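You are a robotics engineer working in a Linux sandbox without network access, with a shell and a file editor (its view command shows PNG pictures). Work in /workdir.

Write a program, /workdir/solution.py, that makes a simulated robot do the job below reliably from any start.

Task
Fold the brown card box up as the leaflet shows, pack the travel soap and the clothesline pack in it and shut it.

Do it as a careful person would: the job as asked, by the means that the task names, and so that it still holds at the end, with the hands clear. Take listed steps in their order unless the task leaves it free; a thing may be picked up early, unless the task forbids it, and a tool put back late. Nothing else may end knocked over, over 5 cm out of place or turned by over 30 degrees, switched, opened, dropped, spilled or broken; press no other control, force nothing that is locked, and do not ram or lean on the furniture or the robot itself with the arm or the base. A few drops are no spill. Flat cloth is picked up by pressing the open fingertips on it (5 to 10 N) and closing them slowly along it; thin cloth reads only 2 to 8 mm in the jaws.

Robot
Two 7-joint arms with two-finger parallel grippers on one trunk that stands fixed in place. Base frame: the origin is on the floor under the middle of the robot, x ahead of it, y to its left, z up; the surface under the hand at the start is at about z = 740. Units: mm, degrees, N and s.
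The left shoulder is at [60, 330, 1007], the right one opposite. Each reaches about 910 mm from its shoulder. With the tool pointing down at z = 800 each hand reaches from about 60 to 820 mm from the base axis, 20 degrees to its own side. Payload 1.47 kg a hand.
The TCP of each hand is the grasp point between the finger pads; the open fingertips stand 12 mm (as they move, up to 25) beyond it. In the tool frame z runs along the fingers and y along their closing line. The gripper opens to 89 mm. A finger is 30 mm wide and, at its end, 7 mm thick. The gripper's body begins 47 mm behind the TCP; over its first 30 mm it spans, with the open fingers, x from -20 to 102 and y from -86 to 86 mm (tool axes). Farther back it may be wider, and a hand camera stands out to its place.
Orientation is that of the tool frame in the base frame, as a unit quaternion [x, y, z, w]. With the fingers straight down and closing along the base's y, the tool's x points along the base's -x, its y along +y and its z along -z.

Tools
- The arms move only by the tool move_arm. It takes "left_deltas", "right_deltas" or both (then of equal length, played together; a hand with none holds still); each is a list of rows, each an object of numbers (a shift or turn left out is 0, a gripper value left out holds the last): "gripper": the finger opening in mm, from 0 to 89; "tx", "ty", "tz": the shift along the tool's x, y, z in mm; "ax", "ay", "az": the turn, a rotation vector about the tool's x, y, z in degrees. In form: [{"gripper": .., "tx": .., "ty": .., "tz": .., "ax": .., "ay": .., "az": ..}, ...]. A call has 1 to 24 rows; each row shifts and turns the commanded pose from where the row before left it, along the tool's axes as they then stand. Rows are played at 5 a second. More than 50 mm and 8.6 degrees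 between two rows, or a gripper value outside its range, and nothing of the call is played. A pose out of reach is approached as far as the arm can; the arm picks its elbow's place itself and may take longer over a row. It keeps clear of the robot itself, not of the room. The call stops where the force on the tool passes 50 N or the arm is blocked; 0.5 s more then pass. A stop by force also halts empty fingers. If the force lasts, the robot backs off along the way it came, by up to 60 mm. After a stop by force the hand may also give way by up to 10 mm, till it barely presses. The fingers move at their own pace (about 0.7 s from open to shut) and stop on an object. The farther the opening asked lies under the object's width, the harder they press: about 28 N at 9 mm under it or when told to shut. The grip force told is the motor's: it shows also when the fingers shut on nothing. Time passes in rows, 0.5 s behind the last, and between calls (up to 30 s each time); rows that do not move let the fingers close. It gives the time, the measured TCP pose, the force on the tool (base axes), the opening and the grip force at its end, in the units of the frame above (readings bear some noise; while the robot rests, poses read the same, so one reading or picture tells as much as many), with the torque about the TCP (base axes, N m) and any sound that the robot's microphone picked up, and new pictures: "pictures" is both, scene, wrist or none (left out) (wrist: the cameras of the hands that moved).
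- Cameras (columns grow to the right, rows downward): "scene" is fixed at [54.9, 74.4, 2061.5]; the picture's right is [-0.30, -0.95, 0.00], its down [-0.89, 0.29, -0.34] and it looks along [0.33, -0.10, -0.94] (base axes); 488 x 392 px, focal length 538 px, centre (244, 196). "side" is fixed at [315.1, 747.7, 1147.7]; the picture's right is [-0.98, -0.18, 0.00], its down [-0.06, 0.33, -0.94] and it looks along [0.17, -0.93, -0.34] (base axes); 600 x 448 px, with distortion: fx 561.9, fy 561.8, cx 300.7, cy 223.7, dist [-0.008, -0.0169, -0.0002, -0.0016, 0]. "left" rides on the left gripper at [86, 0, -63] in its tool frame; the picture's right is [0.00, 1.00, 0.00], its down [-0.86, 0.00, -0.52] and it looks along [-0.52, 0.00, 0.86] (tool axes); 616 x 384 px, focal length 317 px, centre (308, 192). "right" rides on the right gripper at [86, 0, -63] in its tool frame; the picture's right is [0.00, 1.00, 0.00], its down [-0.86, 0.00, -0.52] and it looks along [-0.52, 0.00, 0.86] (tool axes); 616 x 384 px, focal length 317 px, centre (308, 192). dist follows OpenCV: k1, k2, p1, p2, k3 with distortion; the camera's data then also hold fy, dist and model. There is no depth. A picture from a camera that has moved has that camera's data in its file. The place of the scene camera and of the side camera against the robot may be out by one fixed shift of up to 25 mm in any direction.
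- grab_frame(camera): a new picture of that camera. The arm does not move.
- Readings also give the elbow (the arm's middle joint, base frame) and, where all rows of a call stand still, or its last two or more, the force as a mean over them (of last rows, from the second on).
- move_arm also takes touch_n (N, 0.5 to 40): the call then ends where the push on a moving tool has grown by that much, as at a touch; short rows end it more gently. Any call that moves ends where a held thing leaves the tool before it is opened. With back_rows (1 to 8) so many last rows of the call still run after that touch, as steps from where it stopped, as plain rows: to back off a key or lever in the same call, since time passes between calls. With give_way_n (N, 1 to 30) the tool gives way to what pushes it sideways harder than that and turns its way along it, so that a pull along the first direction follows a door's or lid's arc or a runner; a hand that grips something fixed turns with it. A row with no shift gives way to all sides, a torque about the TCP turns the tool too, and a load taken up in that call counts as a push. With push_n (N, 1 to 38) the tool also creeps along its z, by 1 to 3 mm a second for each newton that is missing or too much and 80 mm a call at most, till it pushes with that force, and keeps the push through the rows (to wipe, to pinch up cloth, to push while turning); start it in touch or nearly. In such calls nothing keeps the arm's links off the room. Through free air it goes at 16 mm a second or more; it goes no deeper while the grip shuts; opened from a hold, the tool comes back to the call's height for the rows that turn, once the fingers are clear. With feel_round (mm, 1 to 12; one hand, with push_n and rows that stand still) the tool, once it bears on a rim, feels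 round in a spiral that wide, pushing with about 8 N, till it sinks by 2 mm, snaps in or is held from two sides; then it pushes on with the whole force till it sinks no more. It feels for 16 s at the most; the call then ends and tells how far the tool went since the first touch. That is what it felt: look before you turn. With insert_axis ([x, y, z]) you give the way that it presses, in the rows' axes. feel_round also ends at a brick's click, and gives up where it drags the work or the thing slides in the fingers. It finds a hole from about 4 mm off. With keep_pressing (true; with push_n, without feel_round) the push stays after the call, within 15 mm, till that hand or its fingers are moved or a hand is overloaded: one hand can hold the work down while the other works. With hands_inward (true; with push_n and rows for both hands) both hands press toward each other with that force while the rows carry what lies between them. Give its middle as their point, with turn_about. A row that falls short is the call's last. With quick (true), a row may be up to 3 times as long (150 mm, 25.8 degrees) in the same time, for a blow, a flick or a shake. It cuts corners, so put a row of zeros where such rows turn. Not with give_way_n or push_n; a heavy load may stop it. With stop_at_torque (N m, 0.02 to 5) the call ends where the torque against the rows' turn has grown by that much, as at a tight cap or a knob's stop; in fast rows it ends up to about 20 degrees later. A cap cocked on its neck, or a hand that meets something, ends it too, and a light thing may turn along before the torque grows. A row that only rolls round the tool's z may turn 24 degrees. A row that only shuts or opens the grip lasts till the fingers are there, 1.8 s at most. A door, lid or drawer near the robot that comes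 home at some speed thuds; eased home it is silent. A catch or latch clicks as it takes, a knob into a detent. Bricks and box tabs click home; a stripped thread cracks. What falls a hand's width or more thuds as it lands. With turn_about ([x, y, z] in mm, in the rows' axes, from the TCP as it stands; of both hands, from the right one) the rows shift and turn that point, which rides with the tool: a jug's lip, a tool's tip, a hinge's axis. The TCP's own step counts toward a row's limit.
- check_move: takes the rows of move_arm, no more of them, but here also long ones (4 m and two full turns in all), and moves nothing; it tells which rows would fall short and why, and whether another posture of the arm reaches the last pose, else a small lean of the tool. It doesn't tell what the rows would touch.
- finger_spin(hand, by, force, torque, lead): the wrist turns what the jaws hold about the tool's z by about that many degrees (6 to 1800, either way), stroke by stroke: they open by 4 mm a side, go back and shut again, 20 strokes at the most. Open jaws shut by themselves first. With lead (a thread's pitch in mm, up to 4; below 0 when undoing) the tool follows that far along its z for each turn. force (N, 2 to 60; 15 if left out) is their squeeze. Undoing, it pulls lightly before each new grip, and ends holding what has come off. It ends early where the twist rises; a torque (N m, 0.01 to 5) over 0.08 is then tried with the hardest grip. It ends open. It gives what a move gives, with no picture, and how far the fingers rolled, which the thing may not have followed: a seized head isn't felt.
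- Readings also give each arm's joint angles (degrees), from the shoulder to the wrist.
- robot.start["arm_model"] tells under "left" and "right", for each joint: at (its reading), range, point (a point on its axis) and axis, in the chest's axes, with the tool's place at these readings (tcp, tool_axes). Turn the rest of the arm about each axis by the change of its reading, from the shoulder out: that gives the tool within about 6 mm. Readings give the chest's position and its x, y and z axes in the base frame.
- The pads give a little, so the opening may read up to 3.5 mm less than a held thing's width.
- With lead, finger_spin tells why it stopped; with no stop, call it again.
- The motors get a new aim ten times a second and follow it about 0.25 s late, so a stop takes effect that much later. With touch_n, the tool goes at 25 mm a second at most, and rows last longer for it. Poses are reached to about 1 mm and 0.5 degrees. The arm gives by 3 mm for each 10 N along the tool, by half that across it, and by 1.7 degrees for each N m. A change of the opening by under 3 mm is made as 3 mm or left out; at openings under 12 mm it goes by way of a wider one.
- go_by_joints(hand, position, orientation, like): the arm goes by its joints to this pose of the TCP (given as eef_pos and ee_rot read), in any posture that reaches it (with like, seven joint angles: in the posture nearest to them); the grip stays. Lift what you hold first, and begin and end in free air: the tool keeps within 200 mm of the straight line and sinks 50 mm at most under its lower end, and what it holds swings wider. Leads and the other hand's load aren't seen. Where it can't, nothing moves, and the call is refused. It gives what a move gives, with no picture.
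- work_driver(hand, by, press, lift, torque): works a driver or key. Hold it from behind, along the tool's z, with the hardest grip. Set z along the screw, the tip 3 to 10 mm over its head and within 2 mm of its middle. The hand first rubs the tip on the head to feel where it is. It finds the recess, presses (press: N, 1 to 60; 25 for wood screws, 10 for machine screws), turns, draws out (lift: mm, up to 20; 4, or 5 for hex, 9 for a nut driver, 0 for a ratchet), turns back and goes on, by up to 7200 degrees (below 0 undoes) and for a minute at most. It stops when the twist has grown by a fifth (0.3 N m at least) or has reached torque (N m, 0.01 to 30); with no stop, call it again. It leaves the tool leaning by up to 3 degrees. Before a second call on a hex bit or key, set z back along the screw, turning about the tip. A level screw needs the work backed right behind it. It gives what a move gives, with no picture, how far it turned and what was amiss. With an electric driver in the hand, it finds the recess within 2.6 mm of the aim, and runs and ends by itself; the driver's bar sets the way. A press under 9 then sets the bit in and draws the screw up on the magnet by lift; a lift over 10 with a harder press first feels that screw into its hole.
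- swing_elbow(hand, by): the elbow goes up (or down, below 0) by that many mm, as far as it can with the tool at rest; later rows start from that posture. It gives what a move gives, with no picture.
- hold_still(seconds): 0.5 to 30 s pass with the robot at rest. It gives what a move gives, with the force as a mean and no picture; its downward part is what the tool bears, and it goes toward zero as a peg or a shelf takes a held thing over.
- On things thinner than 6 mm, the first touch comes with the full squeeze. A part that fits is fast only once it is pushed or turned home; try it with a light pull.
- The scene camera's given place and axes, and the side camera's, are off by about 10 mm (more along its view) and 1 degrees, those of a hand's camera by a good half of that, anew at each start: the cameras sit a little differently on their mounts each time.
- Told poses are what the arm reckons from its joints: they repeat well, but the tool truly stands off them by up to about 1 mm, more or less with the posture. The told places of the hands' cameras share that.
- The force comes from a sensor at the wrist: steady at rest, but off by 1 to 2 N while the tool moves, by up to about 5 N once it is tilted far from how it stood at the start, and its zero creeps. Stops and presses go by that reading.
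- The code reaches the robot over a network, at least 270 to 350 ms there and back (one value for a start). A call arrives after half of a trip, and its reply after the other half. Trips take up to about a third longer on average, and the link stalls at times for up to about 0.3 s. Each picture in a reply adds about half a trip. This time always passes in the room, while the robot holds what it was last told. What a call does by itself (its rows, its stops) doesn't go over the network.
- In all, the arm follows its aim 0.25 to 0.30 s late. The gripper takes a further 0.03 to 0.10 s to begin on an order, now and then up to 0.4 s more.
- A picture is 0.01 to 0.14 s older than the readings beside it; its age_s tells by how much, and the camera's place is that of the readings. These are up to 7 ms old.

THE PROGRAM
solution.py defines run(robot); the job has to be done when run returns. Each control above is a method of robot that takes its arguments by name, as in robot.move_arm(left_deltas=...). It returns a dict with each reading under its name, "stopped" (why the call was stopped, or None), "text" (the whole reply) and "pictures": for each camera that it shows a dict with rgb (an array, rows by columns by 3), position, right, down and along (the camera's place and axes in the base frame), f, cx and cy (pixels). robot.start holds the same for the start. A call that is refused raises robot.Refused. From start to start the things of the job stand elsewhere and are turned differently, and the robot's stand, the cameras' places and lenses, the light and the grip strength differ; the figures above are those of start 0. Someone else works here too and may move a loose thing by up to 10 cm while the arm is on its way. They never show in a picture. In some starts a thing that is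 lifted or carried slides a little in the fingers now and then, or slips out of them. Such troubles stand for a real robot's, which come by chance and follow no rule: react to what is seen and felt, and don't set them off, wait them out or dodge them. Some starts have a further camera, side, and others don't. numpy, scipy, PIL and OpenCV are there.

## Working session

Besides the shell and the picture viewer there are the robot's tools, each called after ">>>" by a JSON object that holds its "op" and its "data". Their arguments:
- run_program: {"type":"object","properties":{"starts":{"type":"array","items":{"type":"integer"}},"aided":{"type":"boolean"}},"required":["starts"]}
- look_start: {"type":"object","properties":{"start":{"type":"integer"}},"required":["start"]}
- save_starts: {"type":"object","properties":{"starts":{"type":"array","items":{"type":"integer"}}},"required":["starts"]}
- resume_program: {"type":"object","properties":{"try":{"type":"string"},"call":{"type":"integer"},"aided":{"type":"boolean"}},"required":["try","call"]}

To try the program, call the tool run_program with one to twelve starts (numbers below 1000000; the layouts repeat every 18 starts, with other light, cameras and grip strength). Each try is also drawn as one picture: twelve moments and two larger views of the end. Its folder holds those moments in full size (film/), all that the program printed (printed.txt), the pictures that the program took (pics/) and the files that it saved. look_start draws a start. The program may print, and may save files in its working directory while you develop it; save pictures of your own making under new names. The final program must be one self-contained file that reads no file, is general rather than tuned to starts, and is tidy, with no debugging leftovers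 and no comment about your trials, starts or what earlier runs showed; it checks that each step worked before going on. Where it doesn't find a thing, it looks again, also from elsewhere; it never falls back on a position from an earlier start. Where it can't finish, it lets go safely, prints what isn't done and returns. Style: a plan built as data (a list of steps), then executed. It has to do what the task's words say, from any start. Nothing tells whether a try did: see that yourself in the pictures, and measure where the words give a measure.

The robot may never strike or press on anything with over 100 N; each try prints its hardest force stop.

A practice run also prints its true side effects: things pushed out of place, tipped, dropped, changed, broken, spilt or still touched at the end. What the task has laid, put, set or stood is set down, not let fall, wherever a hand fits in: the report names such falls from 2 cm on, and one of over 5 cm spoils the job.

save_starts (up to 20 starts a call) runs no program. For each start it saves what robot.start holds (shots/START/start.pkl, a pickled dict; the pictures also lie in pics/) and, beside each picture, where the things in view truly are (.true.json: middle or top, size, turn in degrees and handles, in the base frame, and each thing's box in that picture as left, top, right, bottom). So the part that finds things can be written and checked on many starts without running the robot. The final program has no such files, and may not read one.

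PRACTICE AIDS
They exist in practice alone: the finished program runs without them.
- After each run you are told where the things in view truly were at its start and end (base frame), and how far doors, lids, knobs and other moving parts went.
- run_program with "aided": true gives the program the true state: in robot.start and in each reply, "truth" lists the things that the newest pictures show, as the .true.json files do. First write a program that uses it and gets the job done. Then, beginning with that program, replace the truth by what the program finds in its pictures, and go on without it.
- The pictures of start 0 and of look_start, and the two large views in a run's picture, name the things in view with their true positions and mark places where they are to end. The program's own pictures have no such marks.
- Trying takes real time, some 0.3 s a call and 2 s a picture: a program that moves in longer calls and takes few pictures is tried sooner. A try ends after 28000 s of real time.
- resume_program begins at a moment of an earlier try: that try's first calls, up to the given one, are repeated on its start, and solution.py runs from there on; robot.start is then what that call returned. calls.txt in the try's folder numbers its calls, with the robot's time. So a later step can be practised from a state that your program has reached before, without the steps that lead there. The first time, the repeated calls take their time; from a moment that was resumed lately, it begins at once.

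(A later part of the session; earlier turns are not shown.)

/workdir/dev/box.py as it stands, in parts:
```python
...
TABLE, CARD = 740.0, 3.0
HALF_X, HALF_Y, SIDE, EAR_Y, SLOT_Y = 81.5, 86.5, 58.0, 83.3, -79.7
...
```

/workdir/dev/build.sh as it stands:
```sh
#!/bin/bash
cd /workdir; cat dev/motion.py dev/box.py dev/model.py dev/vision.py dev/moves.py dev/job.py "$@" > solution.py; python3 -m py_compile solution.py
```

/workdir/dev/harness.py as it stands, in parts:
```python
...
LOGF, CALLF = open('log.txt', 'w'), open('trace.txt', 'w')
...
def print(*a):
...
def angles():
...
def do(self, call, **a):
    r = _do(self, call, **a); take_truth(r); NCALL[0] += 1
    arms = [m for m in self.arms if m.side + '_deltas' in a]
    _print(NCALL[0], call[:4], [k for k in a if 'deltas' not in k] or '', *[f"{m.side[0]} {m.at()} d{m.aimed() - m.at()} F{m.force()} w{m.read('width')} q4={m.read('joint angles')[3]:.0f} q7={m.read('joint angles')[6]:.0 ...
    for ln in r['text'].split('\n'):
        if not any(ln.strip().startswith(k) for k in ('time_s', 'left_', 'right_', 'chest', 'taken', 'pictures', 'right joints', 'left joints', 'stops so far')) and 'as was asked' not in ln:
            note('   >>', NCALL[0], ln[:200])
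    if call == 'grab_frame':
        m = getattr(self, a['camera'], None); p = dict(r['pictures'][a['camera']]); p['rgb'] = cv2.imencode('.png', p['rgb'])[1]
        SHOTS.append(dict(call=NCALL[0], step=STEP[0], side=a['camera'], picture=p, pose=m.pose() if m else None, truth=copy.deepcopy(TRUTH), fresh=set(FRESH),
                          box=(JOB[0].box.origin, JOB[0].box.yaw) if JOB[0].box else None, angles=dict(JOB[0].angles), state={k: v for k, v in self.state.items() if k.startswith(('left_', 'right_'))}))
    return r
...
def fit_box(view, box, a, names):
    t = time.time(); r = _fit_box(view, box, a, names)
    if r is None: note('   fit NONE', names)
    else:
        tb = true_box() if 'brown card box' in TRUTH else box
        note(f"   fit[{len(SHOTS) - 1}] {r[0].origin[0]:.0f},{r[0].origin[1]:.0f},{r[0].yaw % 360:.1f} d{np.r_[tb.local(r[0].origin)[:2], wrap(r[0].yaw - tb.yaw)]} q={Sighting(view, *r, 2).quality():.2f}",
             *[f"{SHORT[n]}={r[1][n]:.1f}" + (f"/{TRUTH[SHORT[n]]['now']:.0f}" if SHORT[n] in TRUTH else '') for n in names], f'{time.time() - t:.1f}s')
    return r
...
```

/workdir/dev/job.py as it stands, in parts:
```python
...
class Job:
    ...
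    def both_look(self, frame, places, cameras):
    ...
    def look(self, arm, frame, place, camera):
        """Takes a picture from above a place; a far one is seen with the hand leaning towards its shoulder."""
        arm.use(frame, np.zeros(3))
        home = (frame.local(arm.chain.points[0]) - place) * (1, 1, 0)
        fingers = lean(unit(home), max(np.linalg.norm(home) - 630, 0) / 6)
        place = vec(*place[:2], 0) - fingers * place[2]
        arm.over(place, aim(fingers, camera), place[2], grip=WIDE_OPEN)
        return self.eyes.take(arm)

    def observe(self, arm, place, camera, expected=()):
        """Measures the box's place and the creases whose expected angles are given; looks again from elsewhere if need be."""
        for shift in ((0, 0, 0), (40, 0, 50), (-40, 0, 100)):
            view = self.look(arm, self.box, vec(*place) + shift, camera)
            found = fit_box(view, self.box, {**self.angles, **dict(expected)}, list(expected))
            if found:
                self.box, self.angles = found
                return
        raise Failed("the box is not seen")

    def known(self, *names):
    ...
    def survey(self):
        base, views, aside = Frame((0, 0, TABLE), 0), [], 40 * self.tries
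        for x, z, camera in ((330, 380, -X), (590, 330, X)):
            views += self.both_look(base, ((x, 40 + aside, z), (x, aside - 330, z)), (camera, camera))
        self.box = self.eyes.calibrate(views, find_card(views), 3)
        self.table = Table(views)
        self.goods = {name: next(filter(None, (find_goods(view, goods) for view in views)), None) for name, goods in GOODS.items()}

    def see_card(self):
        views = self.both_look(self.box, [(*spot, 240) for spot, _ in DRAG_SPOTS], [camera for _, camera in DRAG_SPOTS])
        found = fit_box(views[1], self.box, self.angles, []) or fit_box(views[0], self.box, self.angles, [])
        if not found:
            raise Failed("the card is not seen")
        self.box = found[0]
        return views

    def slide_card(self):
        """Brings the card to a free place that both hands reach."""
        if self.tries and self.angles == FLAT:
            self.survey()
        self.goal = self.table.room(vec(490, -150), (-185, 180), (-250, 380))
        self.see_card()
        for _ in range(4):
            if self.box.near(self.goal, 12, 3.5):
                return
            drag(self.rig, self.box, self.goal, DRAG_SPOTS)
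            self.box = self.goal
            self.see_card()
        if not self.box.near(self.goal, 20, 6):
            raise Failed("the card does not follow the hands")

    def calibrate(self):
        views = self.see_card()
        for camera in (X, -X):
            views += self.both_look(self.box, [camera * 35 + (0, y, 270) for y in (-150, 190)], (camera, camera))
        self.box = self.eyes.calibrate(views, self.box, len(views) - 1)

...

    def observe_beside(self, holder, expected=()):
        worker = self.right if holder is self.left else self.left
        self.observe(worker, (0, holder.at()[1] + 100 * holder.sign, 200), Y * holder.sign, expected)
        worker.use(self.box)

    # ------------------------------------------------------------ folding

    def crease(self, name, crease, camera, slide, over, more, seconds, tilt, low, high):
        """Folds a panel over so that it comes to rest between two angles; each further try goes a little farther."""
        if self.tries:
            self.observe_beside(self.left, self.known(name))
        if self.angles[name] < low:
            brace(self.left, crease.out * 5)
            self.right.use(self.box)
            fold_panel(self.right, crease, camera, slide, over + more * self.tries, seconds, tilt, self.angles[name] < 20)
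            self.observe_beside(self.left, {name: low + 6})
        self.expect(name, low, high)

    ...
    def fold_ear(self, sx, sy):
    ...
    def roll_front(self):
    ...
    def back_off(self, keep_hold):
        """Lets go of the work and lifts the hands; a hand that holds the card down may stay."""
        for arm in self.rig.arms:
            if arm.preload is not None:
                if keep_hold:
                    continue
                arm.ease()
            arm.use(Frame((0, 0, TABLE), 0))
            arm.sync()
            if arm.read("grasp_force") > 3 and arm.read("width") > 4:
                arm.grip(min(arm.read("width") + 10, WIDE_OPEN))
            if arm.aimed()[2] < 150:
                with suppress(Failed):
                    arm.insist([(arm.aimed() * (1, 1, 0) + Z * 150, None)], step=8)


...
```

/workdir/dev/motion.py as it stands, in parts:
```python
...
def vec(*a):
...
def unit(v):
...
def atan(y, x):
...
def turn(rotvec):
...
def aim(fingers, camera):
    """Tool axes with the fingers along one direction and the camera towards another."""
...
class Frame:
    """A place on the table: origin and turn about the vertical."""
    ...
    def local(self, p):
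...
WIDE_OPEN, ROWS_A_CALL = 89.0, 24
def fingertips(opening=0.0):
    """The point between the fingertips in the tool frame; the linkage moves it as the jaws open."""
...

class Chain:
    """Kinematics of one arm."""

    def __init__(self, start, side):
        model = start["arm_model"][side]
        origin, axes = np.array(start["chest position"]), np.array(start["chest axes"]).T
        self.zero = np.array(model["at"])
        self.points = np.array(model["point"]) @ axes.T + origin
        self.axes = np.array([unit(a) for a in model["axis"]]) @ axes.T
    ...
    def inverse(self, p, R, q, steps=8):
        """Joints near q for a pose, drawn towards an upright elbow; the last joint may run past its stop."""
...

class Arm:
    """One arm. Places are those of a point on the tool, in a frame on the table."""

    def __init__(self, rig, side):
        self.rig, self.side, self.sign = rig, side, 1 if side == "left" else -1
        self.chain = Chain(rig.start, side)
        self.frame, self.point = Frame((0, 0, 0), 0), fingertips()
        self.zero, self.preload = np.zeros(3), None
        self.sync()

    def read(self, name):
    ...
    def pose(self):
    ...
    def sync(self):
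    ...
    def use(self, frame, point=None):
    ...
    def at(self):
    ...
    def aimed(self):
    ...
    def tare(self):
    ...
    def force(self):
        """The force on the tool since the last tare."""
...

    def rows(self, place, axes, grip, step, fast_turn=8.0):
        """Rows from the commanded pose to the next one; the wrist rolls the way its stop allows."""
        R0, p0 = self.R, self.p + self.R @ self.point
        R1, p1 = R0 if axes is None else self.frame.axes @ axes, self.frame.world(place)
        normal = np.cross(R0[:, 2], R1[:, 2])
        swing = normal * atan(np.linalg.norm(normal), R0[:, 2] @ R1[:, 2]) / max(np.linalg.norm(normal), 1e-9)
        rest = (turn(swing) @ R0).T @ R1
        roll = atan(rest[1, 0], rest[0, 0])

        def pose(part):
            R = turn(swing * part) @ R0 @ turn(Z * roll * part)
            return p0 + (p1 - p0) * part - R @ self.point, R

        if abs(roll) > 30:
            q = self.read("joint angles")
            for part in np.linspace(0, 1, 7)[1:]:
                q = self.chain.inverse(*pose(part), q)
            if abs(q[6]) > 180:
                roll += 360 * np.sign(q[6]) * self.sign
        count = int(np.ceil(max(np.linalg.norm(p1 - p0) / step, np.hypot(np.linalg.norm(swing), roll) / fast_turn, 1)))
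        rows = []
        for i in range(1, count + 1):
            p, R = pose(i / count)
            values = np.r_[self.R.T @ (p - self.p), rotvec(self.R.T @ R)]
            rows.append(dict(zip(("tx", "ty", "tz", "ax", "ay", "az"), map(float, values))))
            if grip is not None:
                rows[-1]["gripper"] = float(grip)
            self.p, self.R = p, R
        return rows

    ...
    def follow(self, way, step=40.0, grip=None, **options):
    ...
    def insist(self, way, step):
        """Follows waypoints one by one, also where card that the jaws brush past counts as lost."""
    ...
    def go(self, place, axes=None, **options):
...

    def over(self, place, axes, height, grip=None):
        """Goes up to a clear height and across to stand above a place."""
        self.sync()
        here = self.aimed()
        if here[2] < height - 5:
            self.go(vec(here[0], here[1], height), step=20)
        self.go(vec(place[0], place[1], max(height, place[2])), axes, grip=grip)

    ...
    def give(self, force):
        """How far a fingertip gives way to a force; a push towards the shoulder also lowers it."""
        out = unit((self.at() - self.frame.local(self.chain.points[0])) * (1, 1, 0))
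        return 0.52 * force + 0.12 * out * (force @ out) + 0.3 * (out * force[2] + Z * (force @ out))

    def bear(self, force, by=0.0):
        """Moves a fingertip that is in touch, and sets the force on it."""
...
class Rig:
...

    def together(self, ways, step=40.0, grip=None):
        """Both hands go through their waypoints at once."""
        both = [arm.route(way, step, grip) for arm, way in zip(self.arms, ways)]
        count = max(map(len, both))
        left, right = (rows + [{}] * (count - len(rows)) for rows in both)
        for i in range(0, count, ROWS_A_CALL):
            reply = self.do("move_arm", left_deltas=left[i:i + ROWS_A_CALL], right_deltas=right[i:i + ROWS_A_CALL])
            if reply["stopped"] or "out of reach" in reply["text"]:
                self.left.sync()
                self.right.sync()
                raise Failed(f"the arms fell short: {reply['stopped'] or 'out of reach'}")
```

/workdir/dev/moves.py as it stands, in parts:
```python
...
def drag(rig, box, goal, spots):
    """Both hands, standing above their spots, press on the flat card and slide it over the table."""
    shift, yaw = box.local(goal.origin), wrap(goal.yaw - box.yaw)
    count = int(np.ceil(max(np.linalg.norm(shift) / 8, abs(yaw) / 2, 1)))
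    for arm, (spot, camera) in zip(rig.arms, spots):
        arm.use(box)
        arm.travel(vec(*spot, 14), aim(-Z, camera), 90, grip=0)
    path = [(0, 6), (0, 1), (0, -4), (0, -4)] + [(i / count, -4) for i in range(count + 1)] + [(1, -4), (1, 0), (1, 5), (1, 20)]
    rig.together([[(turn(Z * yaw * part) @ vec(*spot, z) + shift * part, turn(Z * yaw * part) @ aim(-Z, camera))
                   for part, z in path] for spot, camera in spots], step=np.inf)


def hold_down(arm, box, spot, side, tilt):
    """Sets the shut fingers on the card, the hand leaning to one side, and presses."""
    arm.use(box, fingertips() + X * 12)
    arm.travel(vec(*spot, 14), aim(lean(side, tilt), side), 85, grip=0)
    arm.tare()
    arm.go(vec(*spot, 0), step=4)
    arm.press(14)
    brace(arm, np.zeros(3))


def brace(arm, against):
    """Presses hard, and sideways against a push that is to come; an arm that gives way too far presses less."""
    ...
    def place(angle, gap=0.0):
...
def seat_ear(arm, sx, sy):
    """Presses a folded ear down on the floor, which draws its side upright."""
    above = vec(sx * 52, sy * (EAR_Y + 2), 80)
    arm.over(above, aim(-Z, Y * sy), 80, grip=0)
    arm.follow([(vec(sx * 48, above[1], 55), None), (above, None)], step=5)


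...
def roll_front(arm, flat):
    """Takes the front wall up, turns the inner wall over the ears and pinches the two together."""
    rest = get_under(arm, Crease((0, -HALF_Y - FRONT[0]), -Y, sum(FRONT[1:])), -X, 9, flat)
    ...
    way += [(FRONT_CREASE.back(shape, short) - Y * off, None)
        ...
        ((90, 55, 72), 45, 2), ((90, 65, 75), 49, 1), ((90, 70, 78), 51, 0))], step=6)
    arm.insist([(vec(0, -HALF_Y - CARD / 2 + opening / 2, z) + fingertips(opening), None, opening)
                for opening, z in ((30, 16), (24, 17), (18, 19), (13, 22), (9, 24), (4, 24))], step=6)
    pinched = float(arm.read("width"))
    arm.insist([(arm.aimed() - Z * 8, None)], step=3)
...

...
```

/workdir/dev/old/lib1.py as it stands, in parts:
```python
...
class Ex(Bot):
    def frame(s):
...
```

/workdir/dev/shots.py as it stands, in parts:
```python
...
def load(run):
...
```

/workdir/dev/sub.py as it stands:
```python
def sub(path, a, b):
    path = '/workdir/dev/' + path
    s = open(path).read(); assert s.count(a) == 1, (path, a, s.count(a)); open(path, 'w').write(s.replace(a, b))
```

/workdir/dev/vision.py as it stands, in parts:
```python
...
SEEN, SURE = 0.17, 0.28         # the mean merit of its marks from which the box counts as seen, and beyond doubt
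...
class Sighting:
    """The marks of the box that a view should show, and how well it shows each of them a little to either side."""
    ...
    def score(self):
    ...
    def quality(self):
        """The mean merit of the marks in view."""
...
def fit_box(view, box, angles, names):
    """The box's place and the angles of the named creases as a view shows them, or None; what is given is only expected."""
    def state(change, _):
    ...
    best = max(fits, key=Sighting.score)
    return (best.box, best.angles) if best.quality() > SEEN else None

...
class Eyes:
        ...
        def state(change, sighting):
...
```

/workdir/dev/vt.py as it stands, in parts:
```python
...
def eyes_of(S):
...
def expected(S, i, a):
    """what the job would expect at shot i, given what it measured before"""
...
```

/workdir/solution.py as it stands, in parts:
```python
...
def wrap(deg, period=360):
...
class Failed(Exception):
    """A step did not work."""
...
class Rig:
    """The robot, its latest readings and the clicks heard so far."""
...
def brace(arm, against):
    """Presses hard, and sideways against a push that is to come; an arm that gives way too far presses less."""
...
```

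```bash
cd /workdir && cp -r dev /tmp/dev_034 && cat > /tmp/ed1.py <<'E'
exec(open('/workdir/dev/sub.py').read())
s=open('/workdir/dev/motion.py').read()
a,b=s.index('class Chain:'),s.index('class Arm:')
open('/workdir/dev/motion.py','w').write(s[:a]+s[b:])
sub('motion.py','''        self.chain = Chain(rig.start, side)
''','''        self.shoulder = rig.start["chest position"] + vec(*rig.start["arm_model"][side]["point"][0]) @ rig.start["chest axes"]
''')
sub('motion.py','''    def rows(self, place,''','''    def homewards(self, place):
        """The level way from a place to the shoulder."""
        return (self.frame.local(self.shoulder) - place) * (1, 1, 0)

    def wrist(self, p, R):
        """How far the wrist is rolled in a pose; its stop lies where the camera points back at the shoulder."""
        x, y, _ = (p - self.shoulder) * (1, 1, 0) @ R
        return atan(y, x)

    def rows(self, place,''')
sub('motion.py','''            q = self.read("joint angles")
            for part in np.linspace(0, 1, 7)[1:]:
                q = self.chain.inverse(*pose(part), q)
            if abs(q[6]) > 180:
                roll += 360 * np.sign(q[6]) * self.sign
''','''            course = [self.sign * self.read("joint angles")[6], *(self.wrist(*pose(part)) for part in np.linspace(0, 1, 9))]
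            end = np.unwrap(course, period=360)[-1]
            if abs(end) > 190:
                roll += 360 * np.sign(end)
''')
sub('motion.py','''    def over(self, place, axes, height, grip=None):
        """Goes up to a clear height and across to stand above a place."""
        self.sync()
        here = self.aimed()
        if here[2] < height - 5:
            self.go(vec(here[0], here[1], height), step=20)
''','''    def way_up(self, height):
        """Straight up past the card; higher up the arm reaches less far, so a far hand then comes nearer."""
        self.sync()
        here = self.aimed()
        home = self.homewards(here)
        nearer = unit(home) * max(np.linalg.norm(home) - 660, 0)
        return [(here * (1, 1, 0) + Z * z + nearer * np.clip(z / 100 - 1, 0, 1), None)
                for z in sorted({min(height, 100), height}) if z > here[2] + 5]

    def over(self, place, axes, height, grip=None):
        """Goes up to a clear height and across to stand above a place."""
        self.follow(self.way_up(height), step=20)
''')
sub('motion.py','''        out = unit((self.at() - self.frame.local(self.chain.points[0])) * (1, 1, 0))
''','''        out = -unit(self.homewards(self.at()))
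''')
sub('motion.py','''    def together(self, ways, step=40.0, grip=None):''','''    def together(self, ways, step=40.0, grip=None, **options):''')
sub('motion.py','''right_deltas=right[i:i + ROWS_A_CALL])''','''right_deltas=right[i:i + ROWS_A_CALL], **options)''')

sub('moves.py','''    path = [(0, 6), (0, 1), (0, -4), (0, -4)] + [(i / count, -4) for i in range(count + 1)] + [(1, -4), (1, 0), (1, 5), (1, 20)]
    rig.together([[(turn(Z * yaw * part) @ vec(*spot, z) + shift * part, turn(Z * yaw * part) @ aim(-Z, camera))
                   for part, z in path] for spot, camera in spots], step=np.inf)
''','''    rig.together([[(vec(*spot, CARD - 1), None)] for spot, _ in spots], step=4)
    parts = np.r_[0, 0, 0, np.linspace(0, 1, count + 1), 1, 1]
    rig.together([[(turn(Z * yaw * part) @ vec(*spot, CARD - 1) + shift * part, turn(Z * yaw * part) @ aim(-Z, camera))
                   for part in parts] for spot, camera in spots], step=np.inf, push_n=14.0)
    rig.together([arm.way_up(25) for arm in rig.arms], step=6)
''')
sub('moves.py','''    arm.follow([(vec(sx * 48, above[1], 55), None), (above, None)], step=5)
''','''    arm.tare()
    arm.go(vec(sx * 48, above[1], 58), step=5)
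    for _ in range(2):
        if arm.force()[2] < 9 and arm.at()[2] > 56:
            arm.bear(Z * 11)
    arm.go(above, step=5)
''')
sub('moves.py','''    arm.insist([(vec(0, -HALF_Y - CARD / 2 + opening / 2, z) + fingertips(opening), None, opening)
                for opening, z in ((30, 16), (24, 17), (18, 19), (13, 22), (9, 24), (4, 24))], step=6)
''','''    pinch = [(vec(0, -HALF_Y - CARD / 2 + opening / 2, z) + fingertips(opening), None, opening)
             for opening, z in ((30, 16), (24, 17), (18, 19), (13, 22), (9, 23), (4, 23))]
    with suppress(Failed):                  # the wall may jolt the other hand as it snaps in
        arm.insist(pinch[:-1], step=6)
    arm.insist(pinch[-1:], step=6)
''')

sub('job.py','''        home = (frame.local(arm.chain.points[0]) - place) * (1, 1, 0)
''','''        home = arm.homewards(place)
''')
sub('job.py','''        for x, z, camera in ((330, 380, -X), (590, 330, X)):
            views += self.both_look(base, ((x, 40 + aside, z), (x, aside - 330, z)), (camera, camera))
''','''        for x, z, cameras in ((330, 380, (-X, 0.35 * Y - X)), (590, 330, (X, X))):
            views += self.both_look(base, ((x, 40 + aside, z), (x, aside - 300, z)), cameras)
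''')
sub('job.py','vec(490, -150)','vec(460, -150)')
sub('job.py','for camera in (X, -X):','for camera in (unit(X + 0.6 * Y), -X):')
sub('job.py','''            if arm.aimed()[2] < 150:
                with suppress(Failed):
                    arm.insist([(arm.aimed() * (1, 1, 0) + Z * 150, None)], step=8)
''','''            with suppress(Failed):
                arm.insist(arm.way_up(150), step=8)
''')
sub('job.py','''        worker.use(self.box)
        fold_ear(worker, sx, sy, 157 + 4 * self.tries)
        seat_ear(worker, sx, sy)
''','''        if self.tries:
            self.observe_beside(holder, self.known(name, side))
        worker.use(self.box)
        if self.angles[name] < 76:
            fold_ear(worker, sx, sy, 157 + 4 * self.tries)
        seat_ear(worker, sx, sy)
''')
E
python /tmp/ed1.py && cat > /tmp/t3.py <<'E'
exec(open('/workdir/dev/vt.py').read())
import pickle
S=load('034_start18'); st=pickle.load(open('/workdir/runs/034_start18/state.pkl','rb'))
eyes,V=eyes_of(S)
for k in eyes.mounts: eyes.mounts[k][:]=st[-1]['mounts'][k]
names=("front wall","wall top","inner wall")
for i in (26,27):
    s=S[i]; box=Frame(*s['box'])
    for h in ((0,0,0),(52,32,70),(90,80,100)):
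        r=fit_box(V[i],box,{**s['angles'],**dict(zip(names,h))},list(names))
        if r: g=Sighting(V[i],*r,2); print(i,h,[round(r[1][n]) for n in names],round(g.score(),1),round(g.quality(),2))
E
python /tmp/t3.py
```

```text
26 (0, 0, 0) [-2, 0, 0] 18.3 0.28
26 (52, 32, 70) [87, 109, 83] 19.2 0.29
26 (90, 80, 100) [90, 103, 86] 20.4 0.29
27 (0, 0, 0) [-4, 0, 0] 23.9 0.36
27 (52, 32, 70) [24, 38, 73] 20.7 0.32
27 (90, 80, 100) [90, 103, 90] 25.2 0.36
```

```bash
cd /workdir && cat > /tmp/ed2.py <<'E'
exec(open('/workdir/dev/sub.py').read())
sub('vision.py','''    """The box's place and the angles of the named creases as a view shows them, or None; what is given is only expected."""''',
'''    """The sighting with the box's place and the named creases' angles as a view shows them, or None."""''')
sub('vision.py','''    return (best.box, best.angles) if best.quality() > SEEN else None''','''    return best if best.quality() > SEEN else None''')
sub('job.py','''    def observe(self, arm, place, camera, expected=()):
        """Measures the box's place and the creases whose expected angles are given; looks again from elsewhere if need be."""
''','''    def observe(self, arm, place, camera, *shapes):
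        """Measures the box's place and the creases named in the shapes it may have; looks again from elsewhere if need be."""
''')
sub('job.py','''            found = fit_box(view, self.box, {**self.angles, **dict(expected)}, list(expected))
            if found:
                self.box, self.angles = found
                return
''','''            fits = (fit_box(view, self.box, {**self.angles, **shape}, list(shape)) for shape in shapes or [{}])
            found = max(filter(None, fits), key=Sighting.score, default=None)
            if found:
                self.box, self.angles = found.box, found.angles
                return
''')
sub('job.py','''        self.box = found[0]
''','''        self.box = found.box
''')
sub('job.py','''    def observe_beside(self, holder, expected=()):''','''    def observe_beside(self, holder, *shapes):''')
sub('job.py','''Y * holder.sign, expected)''','''Y * holder.sign, *shapes)''')
sub('job.py','''        if self.tries:
            self.observe_beside(self.right, self.known("front wall", "wall top", "inner wall"))
        brace(self.right, -Y * 5)
        self.left.use(self.box)
        if not 6 < roll_front(self.left, self.angles["front wall"] + self.angles["wall top"] < 15) < 13:
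            raise Failed("the inner wall does not lie against the front wall")
        self.angles.update(dict.fromkeys(("front wall", "wall top", "inner wall", "left side", "right side",
                                          "left front ear", "right front ear"), 90.0))
''','''        names = ("front wall", "wall top", "inner wall")
        if self.tries:
            self.observe(self.left, (0, -150, 220), -Y, *(dict(zip(names, shape)) for shape in ((0, 10, 5), (50, 30, 70), (90, 85, 95))))
        if self.angles["front wall"] < 80:
            brace(self.right, -Y * 5)
            self.left.use(self.box)
            if not 6 < roll_front(self.left, self.angles["front wall"] + self.angles["wall top"] < 15) < 13:
                raise Failed("the inner wall does not lie against the front wall")
        self.angles.update(dict.fromkeys((*names, "left side", "right side", "left front ear", "right front ear"), 90.0))
''')
sub('harness.py','''r[0].origin[0]:.0f},{r[0].origin[1]:.0f},{r[0].yaw % 360:.1f} d{np.r_[tb.local(r[0].origin)[:2], wrap(r[0].yaw - tb.yaw)]} q={Sighting(view, *r, 2).quality():.2f}"''',
'''r.box.origin[0]:.0f},{r.box.origin[1]:.0f},{r.box.yaw % 360:.1f} d{np.r_[tb.local(r.box.origin)[:2], wrap(r.box.yaw - tb.yaw)]} q={r.quality():.2f}"''')
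sub('harness.py','{r[1][n]:.1f}','{r.angles[n]:.1f}')
sub('harness.py','''    arms = [m for m in self.arms if m.side + '_deltas' in a]''','''    arms = [m for m in self.arms if m.side + '_deltas' in a]
    held = ''.join(f" H{m.force()}" for m in self.arms if m.preload is not None and m not in arms)''')
sub('harness.py','''for m in arms], angles(), file=CALLF)''','''for m in arms], held, angles(), file=CALLF)''')
E
python /tmp/ed2.py && dev/build.sh dev/harness.py && python - <<'E'
import pickle, numpy as np
src=open('/workdir/solution.py').read().split('import pickle, time, copy')[0]
exec(src)
st=pickle.load(open('/workdir/shots/0/start.pkl','rb'))
class R: start=st
rig=Rig(R); print(rig.left.shoulder, rig.right.shoulder, [a.wrist(a.p,a.R) for a in rig.arms])
a=rig.left; a.use(Frame((0,0,740),0)); print(a.way_up(400), a.way_up(100))
E
```

```text
[  60.132  329.976 1006.9  ] [  59.868 -330.024 1006.9  ] [np.float64(-163.9192131256967), np.float64(153.14346062692363)]
[(array([400.74871723, 231.8       , 400.        ]), None)] []
```

>>> {"op": "run_program", "data": {"starts": [46,40], "aided": true}}

```text
start 46: the program ran to its end; ended at 603 s after 269 calls; force stops 0; side effects: none; picture: runs/035_start46/film.png
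truly, at the start (base frame, mm): brown card box middle [384.0, -176.0, 741.0], turned 159.0 degrees; travel soap middle [365.0, 140.0, 753.0], turned -90.0 degrees; brown card box inside top [384.0, -178.0, 743.0], turned 159.0 degrees; clothesline pack middle [455.0, 140.0, 753.0], turned -90.0 degrees; blue goods tray middle [410.0, 140.0, 746.0], turned -90.0 degrees; box leaflet middle [723.0, -192.0, 873.0], turned -97.0 degrees; brown card box inner wall middle [449.0, -8.0, 741.0], turned to -0.0 degrees (shut 90.0, open 0.0); brown card box right front ear middle [322.0, -31.0, 741.0], turned to -0.0 degrees (shut 90.0, open 0.0); brown card box wall top middle [438.0, -38.0, 741.0], turned to -0.0 degrees (shut 90.0, open 0.0); brown card box left back ear middle [447.0, -321.0, 741.0], turned to 0.0 degrees (shut 90.0, open 0.0); brown card box front wall middle [426.0, -68.0, 741.0], turned to -0.0 degrees (shut 90.0, open 0.0); brown card box left side middle [488.0, -216.0, 741.0], turned to -0.0 degrees (shut 90.0, open 0.0); brown card box left lid wing middle [395.0, -427.0, 741.0], turned to 0.0 degrees (shut 90.0, open 0.0); brown card box back wall middle [343.0, -284.0, 741.0], turned to -0.0 degrees (shut 90.0, open 0.0); brown card box right side middle [281.0, -137.0, 741.0], turned to -0.0 degrees (shut 90.0, open 0.0); brown card box left front ear middle [528.0, -111.0, 741.0], turned to -0.0 degrees (shut 90.0, open 0.0)
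truly, at the end (base frame, mm): brown card box middle [424.0, -181.0, 741.0], turned 179.0 degrees; travel soap middle [365.0, 140.0, 753.0], turned -90.0 degrees; brown card box inside top [424.0, -182.0, 743.0], turned 179.0 degrees; clothesline pack middle [455.0, 140.0, 753.0], turned -90.0 degrees; brown card box inner wall middle [425.0, -82.0, 804.0], turned to 64.4 degrees (shut 90.0, open 0.0); brown card box wall top middle [425.0, -56.0, 789.0], turned to 42.7 degrees (shut 90.0, open 0.0); brown card box left front ear middle [478.0, -96.0, 772.0], turned to 85.2 degrees (shut 90.0, open 0.0); brown card box front wall middle [425.0, -75.0, 763.0], turned to 48.6 degrees (shut 90.0, open 0.0); brown card box left back ear middle [476.0, -267.0, 772.0], turned to 84.7 degrees (shut 90.0, open 0.0); brown card box right back ear middle [370.0, -265.0, 772.0], turned to 86.0 degrees (shut 90.0, open 0.0); brown card box left side middle [507.0, -182.0, 771.0], turned to 87.3 degrees (shut 90.0, open 0.0); brown card box right side middle [341.0, -180.0, 771.0], turned to 88.0 degrees (shut 90.0, open 0.0); brown card box right front ear middle [372.0, -95.0, 772.0], turned to 86.0 degrees (shut 90.0, open 0.0); brown card box back wall middle [422.0, -296.0, 741.0], turned to -0.0 degrees (shut 90.0, open 0.0); brown card box lid middle [421.0, -407.0, 741.0], turned to -0.0 degrees (shut 90.0, open 0.0); brown card box left lid wing middle [521.0, -411.0, 742.0], turned to 0.0 degrees (shut 90.0, open 0.0)
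truly, parts that move: brown card box inner wall turns from 90 (shut) to 0 (open) degrees: -0 at the start, -0 to 110.9 on the way, 64.4 at the end; brown card box right front ear turns from 90 (shut) to 0 (open) degrees: -0 at the start, -27.9 to 147.7 on the way, 86 at the end; brown card box wall top turns from 90 (shut) to 0 (open) degrees: -0 at the start, -0.1 to 75.3 on the way, 42.7 at the end; brown card box left back ear turns from 90 (shut) to 0 (open) degrees: 0 at the start, -25 to 147.4 on the way, 84.7 at the end; brown card box front wall turns from 90 (shut) to 0 (open) degrees: -0 at the start, -0 to 91 on the way, 48.6 at the end; brown card box left side turns from 90 (shut) to 0 (open) degrees: -0 at the start, -0 to 145.3 on the way, 87.3 at the end; brown card box left lid wing turns from 90 (shut) to 0 (open) degrees: 0 at the start, 0 to 0 on the way, 0 at the end; brown card box back wall turns from 90 (shut) to 0 (open) degrees: -0 at the start, -0 to -0 on the way, -0 at the end
press the inner wall's tabs home: the front wall stands at 104 degrees
press the inner wall's tabs home: the front wall stands at 110 degrees
press the inner wall's tabs home: the tabs have not clicked home
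Not done: press the inner wall's tabs home; fold the back wall up; hold the lid down with the left hand; fold the lid's right wing; fold the lid's left wing; fold the lid's flap; raise the back wall and the lid; pack the travel soap; pack the clothesline pack; see that the travel soap still lies in the box; shut the lid

start 40: the program ran to its end; ended at 563 s after 266 calls; force stops 0; side effects: none; picture: runs/035_start40/film.png
truly, at the start (base frame, mm): brown card box middle [495.0, -295.0, 741.0], turned 165.0 degrees; travel soap middle [365.0, 40.0, 753.0], turned -90.0 degrees; brown card box inside top [495.0, -296.0, 743.0], turned 165.0 degrees; clothesline pack middle [455.0, 40.0, 753.0], turned -90.0 degrees; blue goods tray middle [410.0, 40.0, 746.0], turned -90.0 degrees; brown card box back wall middle [466.0, -407.0, 741.0], turned to -0.0 degrees (shut 90.0, open 0.0); brown card box right back ear middle [360.0, -376.0, 741.0], turned to 0.0 degrees (shut 90.0, open 0.0); brown card box right side middle [388.0, -267.0, 741.0], turned to -0.0 degrees (shut 90.0, open 0.0); brown card box left back ear middle [574.0, -432.0, 741.0], turned to 0.0 degrees (shut 90.0, open 0.0); brown card box inner wall middle [541.0, -120.0, 741.0], turned to -0.0 degrees (shut 90.0, open 0.0); brown card box lid middle [438.0, -514.0, 741.0], turned to 0.0 degrees (shut 90.0, open 0.0); brown card box left side middle [603.0, -323.0, 741.0], turned to -0.0 degrees (shut 90.0, open 0.0); brown card box right lid wing middle [341.0, -492.0, 741.0], turned to 0.0 degrees (shut 90.0, open 0.0); brown card box right front ear middle [417.0, -158.0, 741.0], turned to -0.0 degrees (shut 90.0, open 0.0); brown card box wall top middle [533.0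, -151.0, 741.0], turned to -0.0 degrees (shut 90.0, open 0.0); brown card box front wall middle [525.0, -183.0, 741.0], turned to -0.0 degrees (shut 90.0, open 0.0)
truly, at the end (base frame, mm): brown card box middle [463.0, -279.0, 742.0], turned 179.0 degrees; travel soap middle [365.0, 40.0, 753.0], turned -90.0 degrees; brown card box inside top [463.0, -281.0, 743.0], turned 179.0 degrees; clothesline pack middle [455.0, 40.0, 753.0], turned -90.0 degrees; brown card box inner wall middle [464.0, -170.0, 803.0], turned to 70.7 degrees (shut 90.0, open 0.0); brown card box wall top middle [465.0, -147.0, 783.0], turned to 31.6 degrees (shut 90.0, open 0.0); brown card box left front ear middle [518.0, -194.0, 772.0], turned to 85.4 degrees (shut 90.0, open 0.0); brown card box front wall middle [464.0, -170.0, 761.0], turned to 41.0 degrees (shut 90.0, open 0.0); brown card box left back ear middle [516.0, -365.0, 772.0], turned to 85.6 degrees (shut 90.0, open 0.0); brown card box right back ear middle [409.0, -363.0, 772.0], turned to 86.6 degrees (shut 90.0, open 0.0); brown card box right front ear middle [411.0, -193.0, 772.0], turned to 85.7 degrees (shut 90.0, open 0.0); brown card box left side middle [546.0, -280.0, 771.0], turned to 87.4 degrees (shut 90.0, open 0.0); brown card box right side middle [380.0, -278.0, 771.0], turned to 87.6 degrees (shut 90.0, open 0.0); brown card box back wall middle [462.0, -395.0, 742.0], turned to 0.0 degrees (shut 90.0, open 0.0); brown card box lid middle [461.0, -505.0, 741.0], turned to -0.0 degrees (shut 90.0, open 0.0); brown card box left lid wing middle [560.0, -510.0, 742.0], turned to 0.1 degrees (shut 90.0, open 0.0)
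truly, parts that move: brown card box back wall turns from 90 (shut) to 0 (open) degrees: -0 at the start, -0 to -0 on the way, 0 at the end; brown card box right back ear turns from 90 (shut) to 0 (open) degrees: 0 at the start, -27.9 to 150.8 on the way, 86.6 at the end; brown card box right side turns from 90 (shut) to 0 (open) degrees: -0 at the start, -0 to 146.8 on the way, 87.6 at the end; brown card box left back ear turns from 90 (shut) to 0 (open) degrees: 0 at the start, -25.3 to 148.9 on the way, 85.6 at the end; brown card box inner wall turns from 90 (shut) to 0 (open) degrees: -0 at the start, -0 to 120.7 on the way, 70.7 at the end; brown card box lid turns from 90 (shut) to 0 (open) degrees: 0 at the start, 0 to 0 on the way, -0 at the end; brown card box left side turns from 90 (shut) to 0 (open) degrees: -0 at the start, -0 to 145.4 on the way, 87.4 at the end; brown card box right lid wing turns from 90 (shut) to 0 (open) degrees: 0 at the start, 0 to 0.1 on the way, 0.1 at the end
press the inner wall's tabs home: the tabs have not clicked home
press the inner wall's tabs home: the tabs have not clicked home
press the inner wall's tabs home: the tabs have not clicked home
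Not done: press the inner wall's tabs home; fold the back wall up; hold the lid down with the left hand; fold the lid's right wing; fold the lid's left wing; fold the lid's flap; raise the back wall and the lid; pack the travel soap; pack the clothesline pack; see that the travel soap still lies in the box; shut the lid
```

```bash
cd /workdir && for r in 035_start46 035_start40 034_start33; do echo == $r; grep -v "stops so far" runs/$r/trace.txt | awk '/## roll the front/,/## fold the back wall/' | sed 's/q4=[0-9]* q7=-\?[0-9]*//; s/rb=[0-9]* lb=[0-9]*//; s/box .*//' | cut -c1-200 | awk '/F=[5-9][0-9] /{f=1} f' | head -27; done
```

```text
== 035_start46
182 move  l [   0.1 -101.4   95.9] d[-0.1 50.3 -3.5] F[-0.7 -1.9  1. ] w0.0   H[ 0.8  3.6 31.1] R=84 L=84  rf=84 lf=84 F=58 T=45 I=11 
183 move  l [  0.3 -50.1  94. ] d[-0.3 -1.  -1.6] F[ 0.  -1.5  0.8] w0.0   H[ 1.   3.2 31. ] R=84 L=83  rf=91 lf=91 F=89 T=40 I=9 
184 move  l [  0.4 -79.4 117.3] d[-0.4 -1.  -1.8] F[-0.1 -0.5  1.6] w43.1   H[ 0.7  3.4 31. ] R=84 L=83  rf=91 lf=91 F=89 T=41 I=10 
185 move  l [  0.7 -76.  105.7] d[-0.2 -1.4 -3.1] F[-1.5 -0.   3.5] w49.5   H[ 1.   3.2 31.2] R=84 L=84  rf=94 lf=94 F=90 T=51 I=14 
186 move  l [  0.8 -72.9  89.5] d[-0.3 -1.4 -3. ] F[-0.1 -0.7  4.2] w56.8   H[ 0.8  3.3 30.7] R=85 L=85  rf=99 lf=99 F=91 T=66 I=16 
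187 move  l [  0.9 -68.1  76.4] d[-0.3 -2.  -4.8] F[-0.2  0.7  5.1] w54.3   H[ 0.8  3.5 30.9] R=86 L=86  rf=97 lf=97 F=91 T=63 I=38 
188 move  l [  0.7 -66.4  62.7] d[-0.2 -2.3 -3.6] F[0.1 0.5 4.8] w46.4   H[ 0.9  3.4 31.2] R=87 L=87  rf=94 lf=94 F=90 T=66 I=58 
189 move  l [  0.6 -68.2  50.2] d[-0.1 -2.  -2.2] F[-0.5  0.2  2.5] w41.6   H[ 0.9  3.3 31.6] R=87 L=87  rf=91 lf=91 F=89 T=69 I=69 
190 move  l [  0.8 -70.8  45. ] d[-0.4 -1.  -2.8] F[-1.4 -0.4  0.4] w35.6   H[ 0.9  3.4 30.8] R=88 L=88  rf=90 lf=90 F=89 T=74 I=74 
#    >> 190 stopped in row 2 (left hand): the held thing left the tool; the commanded pose is now the measured one
191 move  l [  0.6 -70.7  44.1] d[-0.1 -1.1 -1.9] F[ 0.6 -1.4  3.1] w35.6   H[ 0.6  3.3 30.9] R=88 L=88  rf=90 lf=90 F=89 T=74 I=73 
192 move  l [  0.2 -73.   42.8] d[-0.2 -0.  -2. ] F[ 1.  -3.2  4.6] w30.8   H[ 0.7  3.4 30.8] R=88 L=88  rf=90 lf=90 F=89 T=74 I=79 
193 move  l [  0.  -76.2  41.8] d[-0.   0.2  0.2] F[-1.2 -0.7  0.1] w24.9   H[ 0.7  3.5 31. ] R=88 L=88  rf=90 lf=90 F=89 T=75 I=86 
194 move  l [  0.1 -80.2  42. ] d[-0.1  1.2  2.1] F[-0.7 -2.6 -3. ] w16.5   H[ 0.8  3.6 31. ] R=88 L=88  rf=90 lf=90 F=89 T=75 I=95 
195 move  l [  0.7 -81.5  46.3] d[-0.7 -0.   0.7] F[-0.9 -0.9 -1.9] w13.6   H[ 0.1  1.9 27.9] R=88 L=88  rf=90 lf=90 F=90 T=71 I=103 
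#    >> 195 stopped in row 1 (left hand): the held thing left the tool; the commanded pose is now the measured one
196 move  l [  0.7 -81.5  46.3] d[-0.7 -0.   0.7] F[ 0.7 -0.5 -0.8] w13.6   H[ 0.1  1.9 28. ] R=88 L=88  rf=90 lf=90 F=90 T=71 I=103 
197 move  l [  0.6 -83.1  46.2] d[-0.6 -0.4  1.7] F[ 1.6  0.4 -0.2] w10.3   H[ 0.1  1.8 27.9] R=88 L=88  rf=90 lf=90 F=90 T=69 I=109 
198 move  l [  0.4 -83.7  46.5] d[-0.4 -2.3  1.2] F[-0.1  3.9 -0.1] w9.2   H[ 0.1  1.4 28. ] R=88 L=88  rf=90 lf=90 F=90 T=69 I=111 
199 move  l [  0.3 -83.8  46.5] d[-0.3 -2.2 -6.8] F[ 5.5 -2.1  9.4] w9.2   H[ 0.6  2.  30.3] R=88 L=88  rf=90 lf=90 F=90 T=69 I=111 
200 move  l [  0.1 -83.4  47.5] d[-0.1 -2.6 -7.8] F[-0.8  0.9  1.6] w30.8   H[ 1.1  2.  30.9] R=88 L=88  rf=90 lf=90 F=89 T=65 I=98 
201 move  l [  0.2 -86.5 109.1] d[-0.2  0.5  0.6] F[-0.5 -0.2  0.5] w30.4   H[ 0.9  2.2 30.3] R=88 L=87  rf=86 lf=85 F=51 T=43 I=64 
# ## press the inner wall's tabs home | call 201 t 474 | R=88 L=87  rf=86 lf=85 F=51 T=43 I=64 
202 move  l [ 40.4 -80.8  85.1] d[-0.4 -0.2 -0.1] F[-0.4 -0.5  0.1] w0.0   H[ 0.7  2.  30.3] R=88 L=87  rf=86 lf=85 F=51 T=43 I=64 
203 move ['touch_n'] l [ 40.  -81.   70.2] d[-0.   0.  -0.2] F[-0.2 -0.1  0.3] w0.0   H[ 0.9  1.8 30.6] R=88 L=87  rf=86 lf=85 F=51 T=43 I=67 
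204 move  l [ 39.9 -80.   64.6] d[ 0.1 -1.  -1.6] F[0.6 0.2 2.1] w0.0   H[ 1.1  1.7 31.1] R=88 L=87  rf=86 lf=86 F=51 T=46 I=71 
205 move  l [ 39.9 -80.4  64.3] d[ 1.1 -1.4 -3.4] F[-1.1  1.1  4.1] w0.0   H[ 1.1  1.9 31.1] R=88 L=88  rf=86 lf=85 F=51 T=46 I=71 
== 035_start40
191 move  l [   0.7 -101.8   96. ] d[-0.7 50.7 -3.6] F[ 0.1 -1.3  0.2] w0.0   H[ 0.7  2.8 28.2] R=84 L=84  rf=84 lf=84 F=57 T=44 I=14 
192 move  l [  0.4 -50.8  93.8] d[-0.4 -0.3 -1.4] F[ 0.2 -1.1  0.6] w0.0   H[ 0.9  3.1 28.4] R=83 L=83  rf=90 lf=90 F=89 T=38 I=11 
193 move  l [  0.7 -79.6 117.9] d[-0.7 -0.7 -2.4] F[ 0.2 -0.1  1.5] w42.9   H[ 0.7  3.  28.7] R=83 L=83  rf=91 lf=91 F=89 T=38 I=11 
194 move  l [  0.7 -75.9 105.7] d[-0.3 -1.4 -3.1] F[-0.2 -0.1  2.8] w48.6   H[ 0.4  2.9 28.8] R=83 L=83  rf=94 lf=94 F=90 T=47 I=15 
195 move  l [  0.7 -73.1  90.3] d[-0.1 -1.1 -3.8] F[0.  0.  4.2] w57.4   H[ 0.2  2.6 28.2] R=84 L=84  rf=99 lf=99 F=91 T=62 I=19 
196 move  l [  0.8 -67.8  76.7] d[-0.2 -2.3 -5.1] F[-1.   0.9  5. ] w55.1   H[ 0.6  2.7 28.4] R=84 L=84  rf=97 lf=97 F=91 T=54 I=48 
197 move  l [  0.7 -66.1  63.9] d[-0.1 -2.5 -4.9] F[-1.   1.4  5. ] w47.5   H[ 0.2  3.  28.1] R=85 L=85  rf=92 lf=92 F=89 T=53 I=71 
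198 move  l [  0.6 -67.4  54.2] d[-0.1 -2.7 -6.2] F[0.4 0.6 6.3] w43.3   H[ 0.2  2.9 28.6] R=86 L=86  rf=91 lf=91 F=90 T=51 I=90 
199 move  l [  0.2 -69.6  48.9] d[ 0.2 -2.2 -6.7] F[ 0.9 -2.2  8.9] w36.5   H[ 0.2  3.  27.5] R=86 L=86  rf=91 lf=91 F=90 T=51 I=100 
200 move  l [  1.9 -72.1  42.5] d[-1.9 -0.9 -1.7] F[ 2.1 -0.6  1.7] w30.0   H[ 0.2  2.8 28.3] R=86 L=86  rf=90 lf=90 F=89 T=52 I=103 
201 move  l [  1.4 -75.   42.3] d[-1.4 -1.  -0.3] F[ 1.5  1.4 -0.4] w23.9   H[ 0.5  3.  28.9] R=87 L=87  rf=90 lf=90 F=89 T=53 I=108 
202 move  l [  1.5 -77.4  42.5] d[-1.5 -1.6  1.6] F[ 0.6  2.3 -3.9] w18.2   H[ 0.7  2.8 28.8] R=87 L=87  rf=90 lf=90 F=90 T=54 I=113 
203 move  l [  1.2 -80.2  47.7] d[-1.2 -1.3 -0.7] F[-0.1  1.5 -1.5] w12.9   H[ 0.8  2.2 28.8] R=88 L=88  rf=90 lf=90 F=90 T=55 I=119 
#    >> 203 stopped in row 1 (left hand): the held thing left the tool; the commanded pose is now the measured one
204 move  l [  1.1 -80.2  47.7] d[-1.1 -1.3 -0.7] F[2.4 1.1 1.1] w12.9   H[ 0.2  2.6 28.6] R=88 L=88  rf=90 lf=90 F=90 T=55 I=119 
205 move  l [  1.  -81.5  47.4] d[-1.  -2.   0.5] F[2.1 3.4 0. ] w10.6   H[ 0.3  2.1 28.9] R=88 L=88  rf=90 lf=90 F=90 T=56 I=120 
206 move  l [  1.  -82.7  46.8] d[-1.  -3.3  0.9] F[-0.7  8.7  0. ] w9.1   H[ 0.9  1.5 29.1] R=88 L=88  rf=90 lf=90 F=90 T=59 I=121 
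207 move  l [  1.  -82.8  46.8] d[-1.  -3.2 -7.1] F[3.8 3.1 7.7] w9.1   H[ 0.2  1.5 28.6] R=88 L=88  rf=90 lf=90 F=90 T=59 I=120 
208 move  l [  0.7 -82.4  47.6] d[-0.7 -3.6 -7.9] F[-0.   1.4  1.4] w30.4   H[ 0.3  1.6 28.8] R=88 L=88  rf=90 lf=90 F=89 T=50 I=112 
209 move  l [ -0.2 -86.6 109.5] d[0.2 0.6 0.2] F[ 0.1  0.1 -0.1] w30.4   H[ 0.5  1.8 28.3] R=88 L=87  rf=86 lf=85 F=52 T=32 I=71 
# ## press the inner wall's tabs home | call 209 t 476 | R=88 L=87  rf=86 lf=85 F=52 T=32 I=71 
210 move  l [ 40.5 -80.1  85. ] d[-0.5 -0.9 -0. ] F[0.4 0.1 0.1] w0.0   H[ 0.5  1.7 29.4] R=88 L=87  rf=86 lf=85 F=52 T=32 I=71 
211 move ['touch_n'] l [ 40.3 -80.8  69.9] d[-0.3 -0.2  0.1] F[-0.1 -0.3  0.4] w0.0   H[ 0.3  2.  28.7] R=88 L=87  rf=86 lf=85 F=51 T=33 I=78 
212 move  l [ 39.8 -80.2  64.2] d[ 0.2 -0.8 -1.2] F[-0.2  0.2  2.4] w0.0   H[ 0.5  1.6 28.8] R=88 L=87  rf=86 lf=86 F=50 T=35 I=83 
213 move  l [ 39.8 -80.6  64.1] d[ 0.7 -1.1 -2.9] F[-0.8  1.1  2.9] w0.0   H[ 0.5  1.7 28.5] R=88 L=88  rf=86 lf=85 F=50 T=35 I=83 
214 move  l [ 40.  -80.4  63.5] d[ 2.  -3.4 -7.7] F[-0.5  1.1  8.6] w0.0   H[ 0.2  1.8 28.6] R=88 L=88  rf=86 lf=86 F=50 T=35 I=83 
215 move  l [ 40.  -80.3  63. ] d[  4.   -6.  -13.8] F[-2.5  3.5 14.2] w0.0   H[ 0.1  1.4 28.1] R=88 L=88  rf=86 lf=86 F=50 T=35 I=84 
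== 034_start33
163 move  l [ -0.7 -95.9  95.8] d[ 0.7 44.8 -3.5] F[-0.4 -1.4  1.1] w0.0  R=86 L=87  rf=86 lf=89 F=61 T=44 I=14 
164 move  l [ -1.  -51.4  91.7] d[1.  0.3 0.6] F[-0.7 -1.1  1. ] w0.0  R=86 L=87  rf=91 lf=90 F=90 T=38 I=11 
165 move  l [ -0.5 -80.1 116.2] d[ 0.5 -0.3 -0.7] F[ 0.5 -0.2  1.5] w42.8  R=86 L=87  rf=90 lf=90 F=90 T=38 I=11 
166 move  l [ -0.5 -76.2 104. ] d[ 0.9 -1.2 -1.4] F[-0.2  0.3  3.6] w49.1  R=86 L=88  rf=92 lf=90 F=90 T=49 I=15 
167 move  l [ -0.7 -73.7  87.3] d[ 1.2 -0.6 -0.8] F[ 0.1 -0.5  3.1] w57.1  R=87 L=88  rf=94 lf=90 F=90 T=68 I=17 
168 move  l [ -1.  -69.2  73.2] d[ 1.5 -1.  -1.6] F[ 0.3 -0.3  3.3] w54.8  R=89 L=89  rf=94 lf=90 F=90 T=86 I=17 
169 move  l [ -0.9 -66.8  61.3] d[ 1.4 -1.9 -2.3] F[-0.4  0.4  4.2] w46.4  R=90 L=90  rf=93 lf=92 F=90 T=98 I=23 
170 move  l [ -0.6 -68.7  49.5] d[ 1.  -1.5 -1.5] F[-0.7  1.   3. ] w42.0  R=90 L=90  rf=92 lf=91 F=90 T=98 I=38 
171 move  l [ -1.1 -70.2  45. ] d[ 1.5 -1.7 -2.8] F[-1.2  1.5  0.5] w36.8  R=90 L=90  rf=91 lf=91 F=90 T=98 I=46 
#    >> 171 stopped in row 2 (left hand): the held thing left the tool; the commanded pose is now the measured one
172 move  l [ -0.  -71.2  43.8] d[ 0.4 -0.6 -1.6] F[-1.3  2.   2.4] w36.3  R=90 L=90  rf=90 lf=90 F=90 T=98 I=48 
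173 move  l [  0.2 -74.5  40.7] d[-0.2  1.5  0.1] F[-0.6 -0.4  1.9] w27.9  R=90 L=90  rf=90 lf=90 F=90 T=98 I=58 
174 move  l [ -0.1 -76.   41.9] d[0.1 0.  0.1] F[ 1.7 -0.8  0.2] w25.2  R=90 L=90  rf=90 lf=90 F=90 T=97 I=62 
175 move  l [ -0.7 -78.1  43. ] d[ 0.7 -0.9  1.1] F[-0.2  3.3 -3.3] w22.9  R=90 L=90  rf=90 lf=90 F=89 T=93 I=69 
176 move  l [ -0.1 -81.3  44.4] d[ 0.1 -0.2  2.6] F[-0.7  3.5 -5.2] w16.4  R=90 L=90  rf=90 lf=90 F=89 T=76 I=94 
177 move  l [ -0.6 -83.6  49.1] d[ 0.6  0.1 -0.2] F[-0.4  0.7 -4.5] w11.1  R=90 L=90  rf=90 lf=90 F=90 T=70 I=108 
178 move  l [ -0.5 -84.8  49. ] d[ 0.5 -1.2 -0.3] F[-1.5  3.2 -4.9] w9.7  R=90 L=90  rf=90 lf=90 F=90 T=70 I=110 
179 move  l [ -0.5 -84.8  49. ] d[ 0.5 -1.2 -8.3] F[ 2.3 -1.3  7.8] w9.7  R=90 L=90  rf=90 lf=90 F=90 T=71 I=110 
180 move  l [  0.  -84.3  47.5] d[-0.  -1.7 -6.8] F[0.  0.  0.2] w29.6  R=90 L=90  rf=90 lf=90 F=90 T=77 I=102 
181 move  l [ -0.7 -85.6 110.4] d[ 0.7 -0.4  0.3] F[-0.  -0.1  0.1] w29.6  R=90 L=90  rf=90 lf=90 F=90 T=77 I=102 
# ## press the inner wall's tabs home | call 181 t 447 | R=90 L=90  rf=90 lf=90 F=90 T=77 I=102 
182 move  l [ 39.5 -81.4  85.9] d[ 0.5  0.4 -0.9] F[0.  0.1 0. ] w0.0  R=90 L=90  rf=90 lf=90 F=90 T=78 I=102 
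183 move ['touch_n'] l [ 40.2 -81.8  69.4] d[-0.2  0.8  0.6] F[ 0.1 -0.3  0.3] w0.0  R=90 L=90  rf=90 lf=90 F=90 T=78 I=102 
184 move  l [ 40.3 -81.2  62.4] d[-0.3  0.2  0.6] F[0.  0.4 0. ] w0.0  R=90 L=90  rf=90 lf=90 F=90 T=78 I=102 
185 move  l [ 40.5 -81.8  61.5] d[ 0.4 -0.5 -1.6] F[-0.9  0.4  2.6] w0.0  R=90 L=89  rf=90 lf=90 F=90 T=80 I=99 
186 move  l [ 40.7 -82.   61.3] d[ 1.5 -2.9 -7. ] F[-0.8  2.3  7.8] w0.0  R=90 L=89  rf=90 lf=90 F=90 T=80 I=99 
#    >> 186 heard: click, click
```

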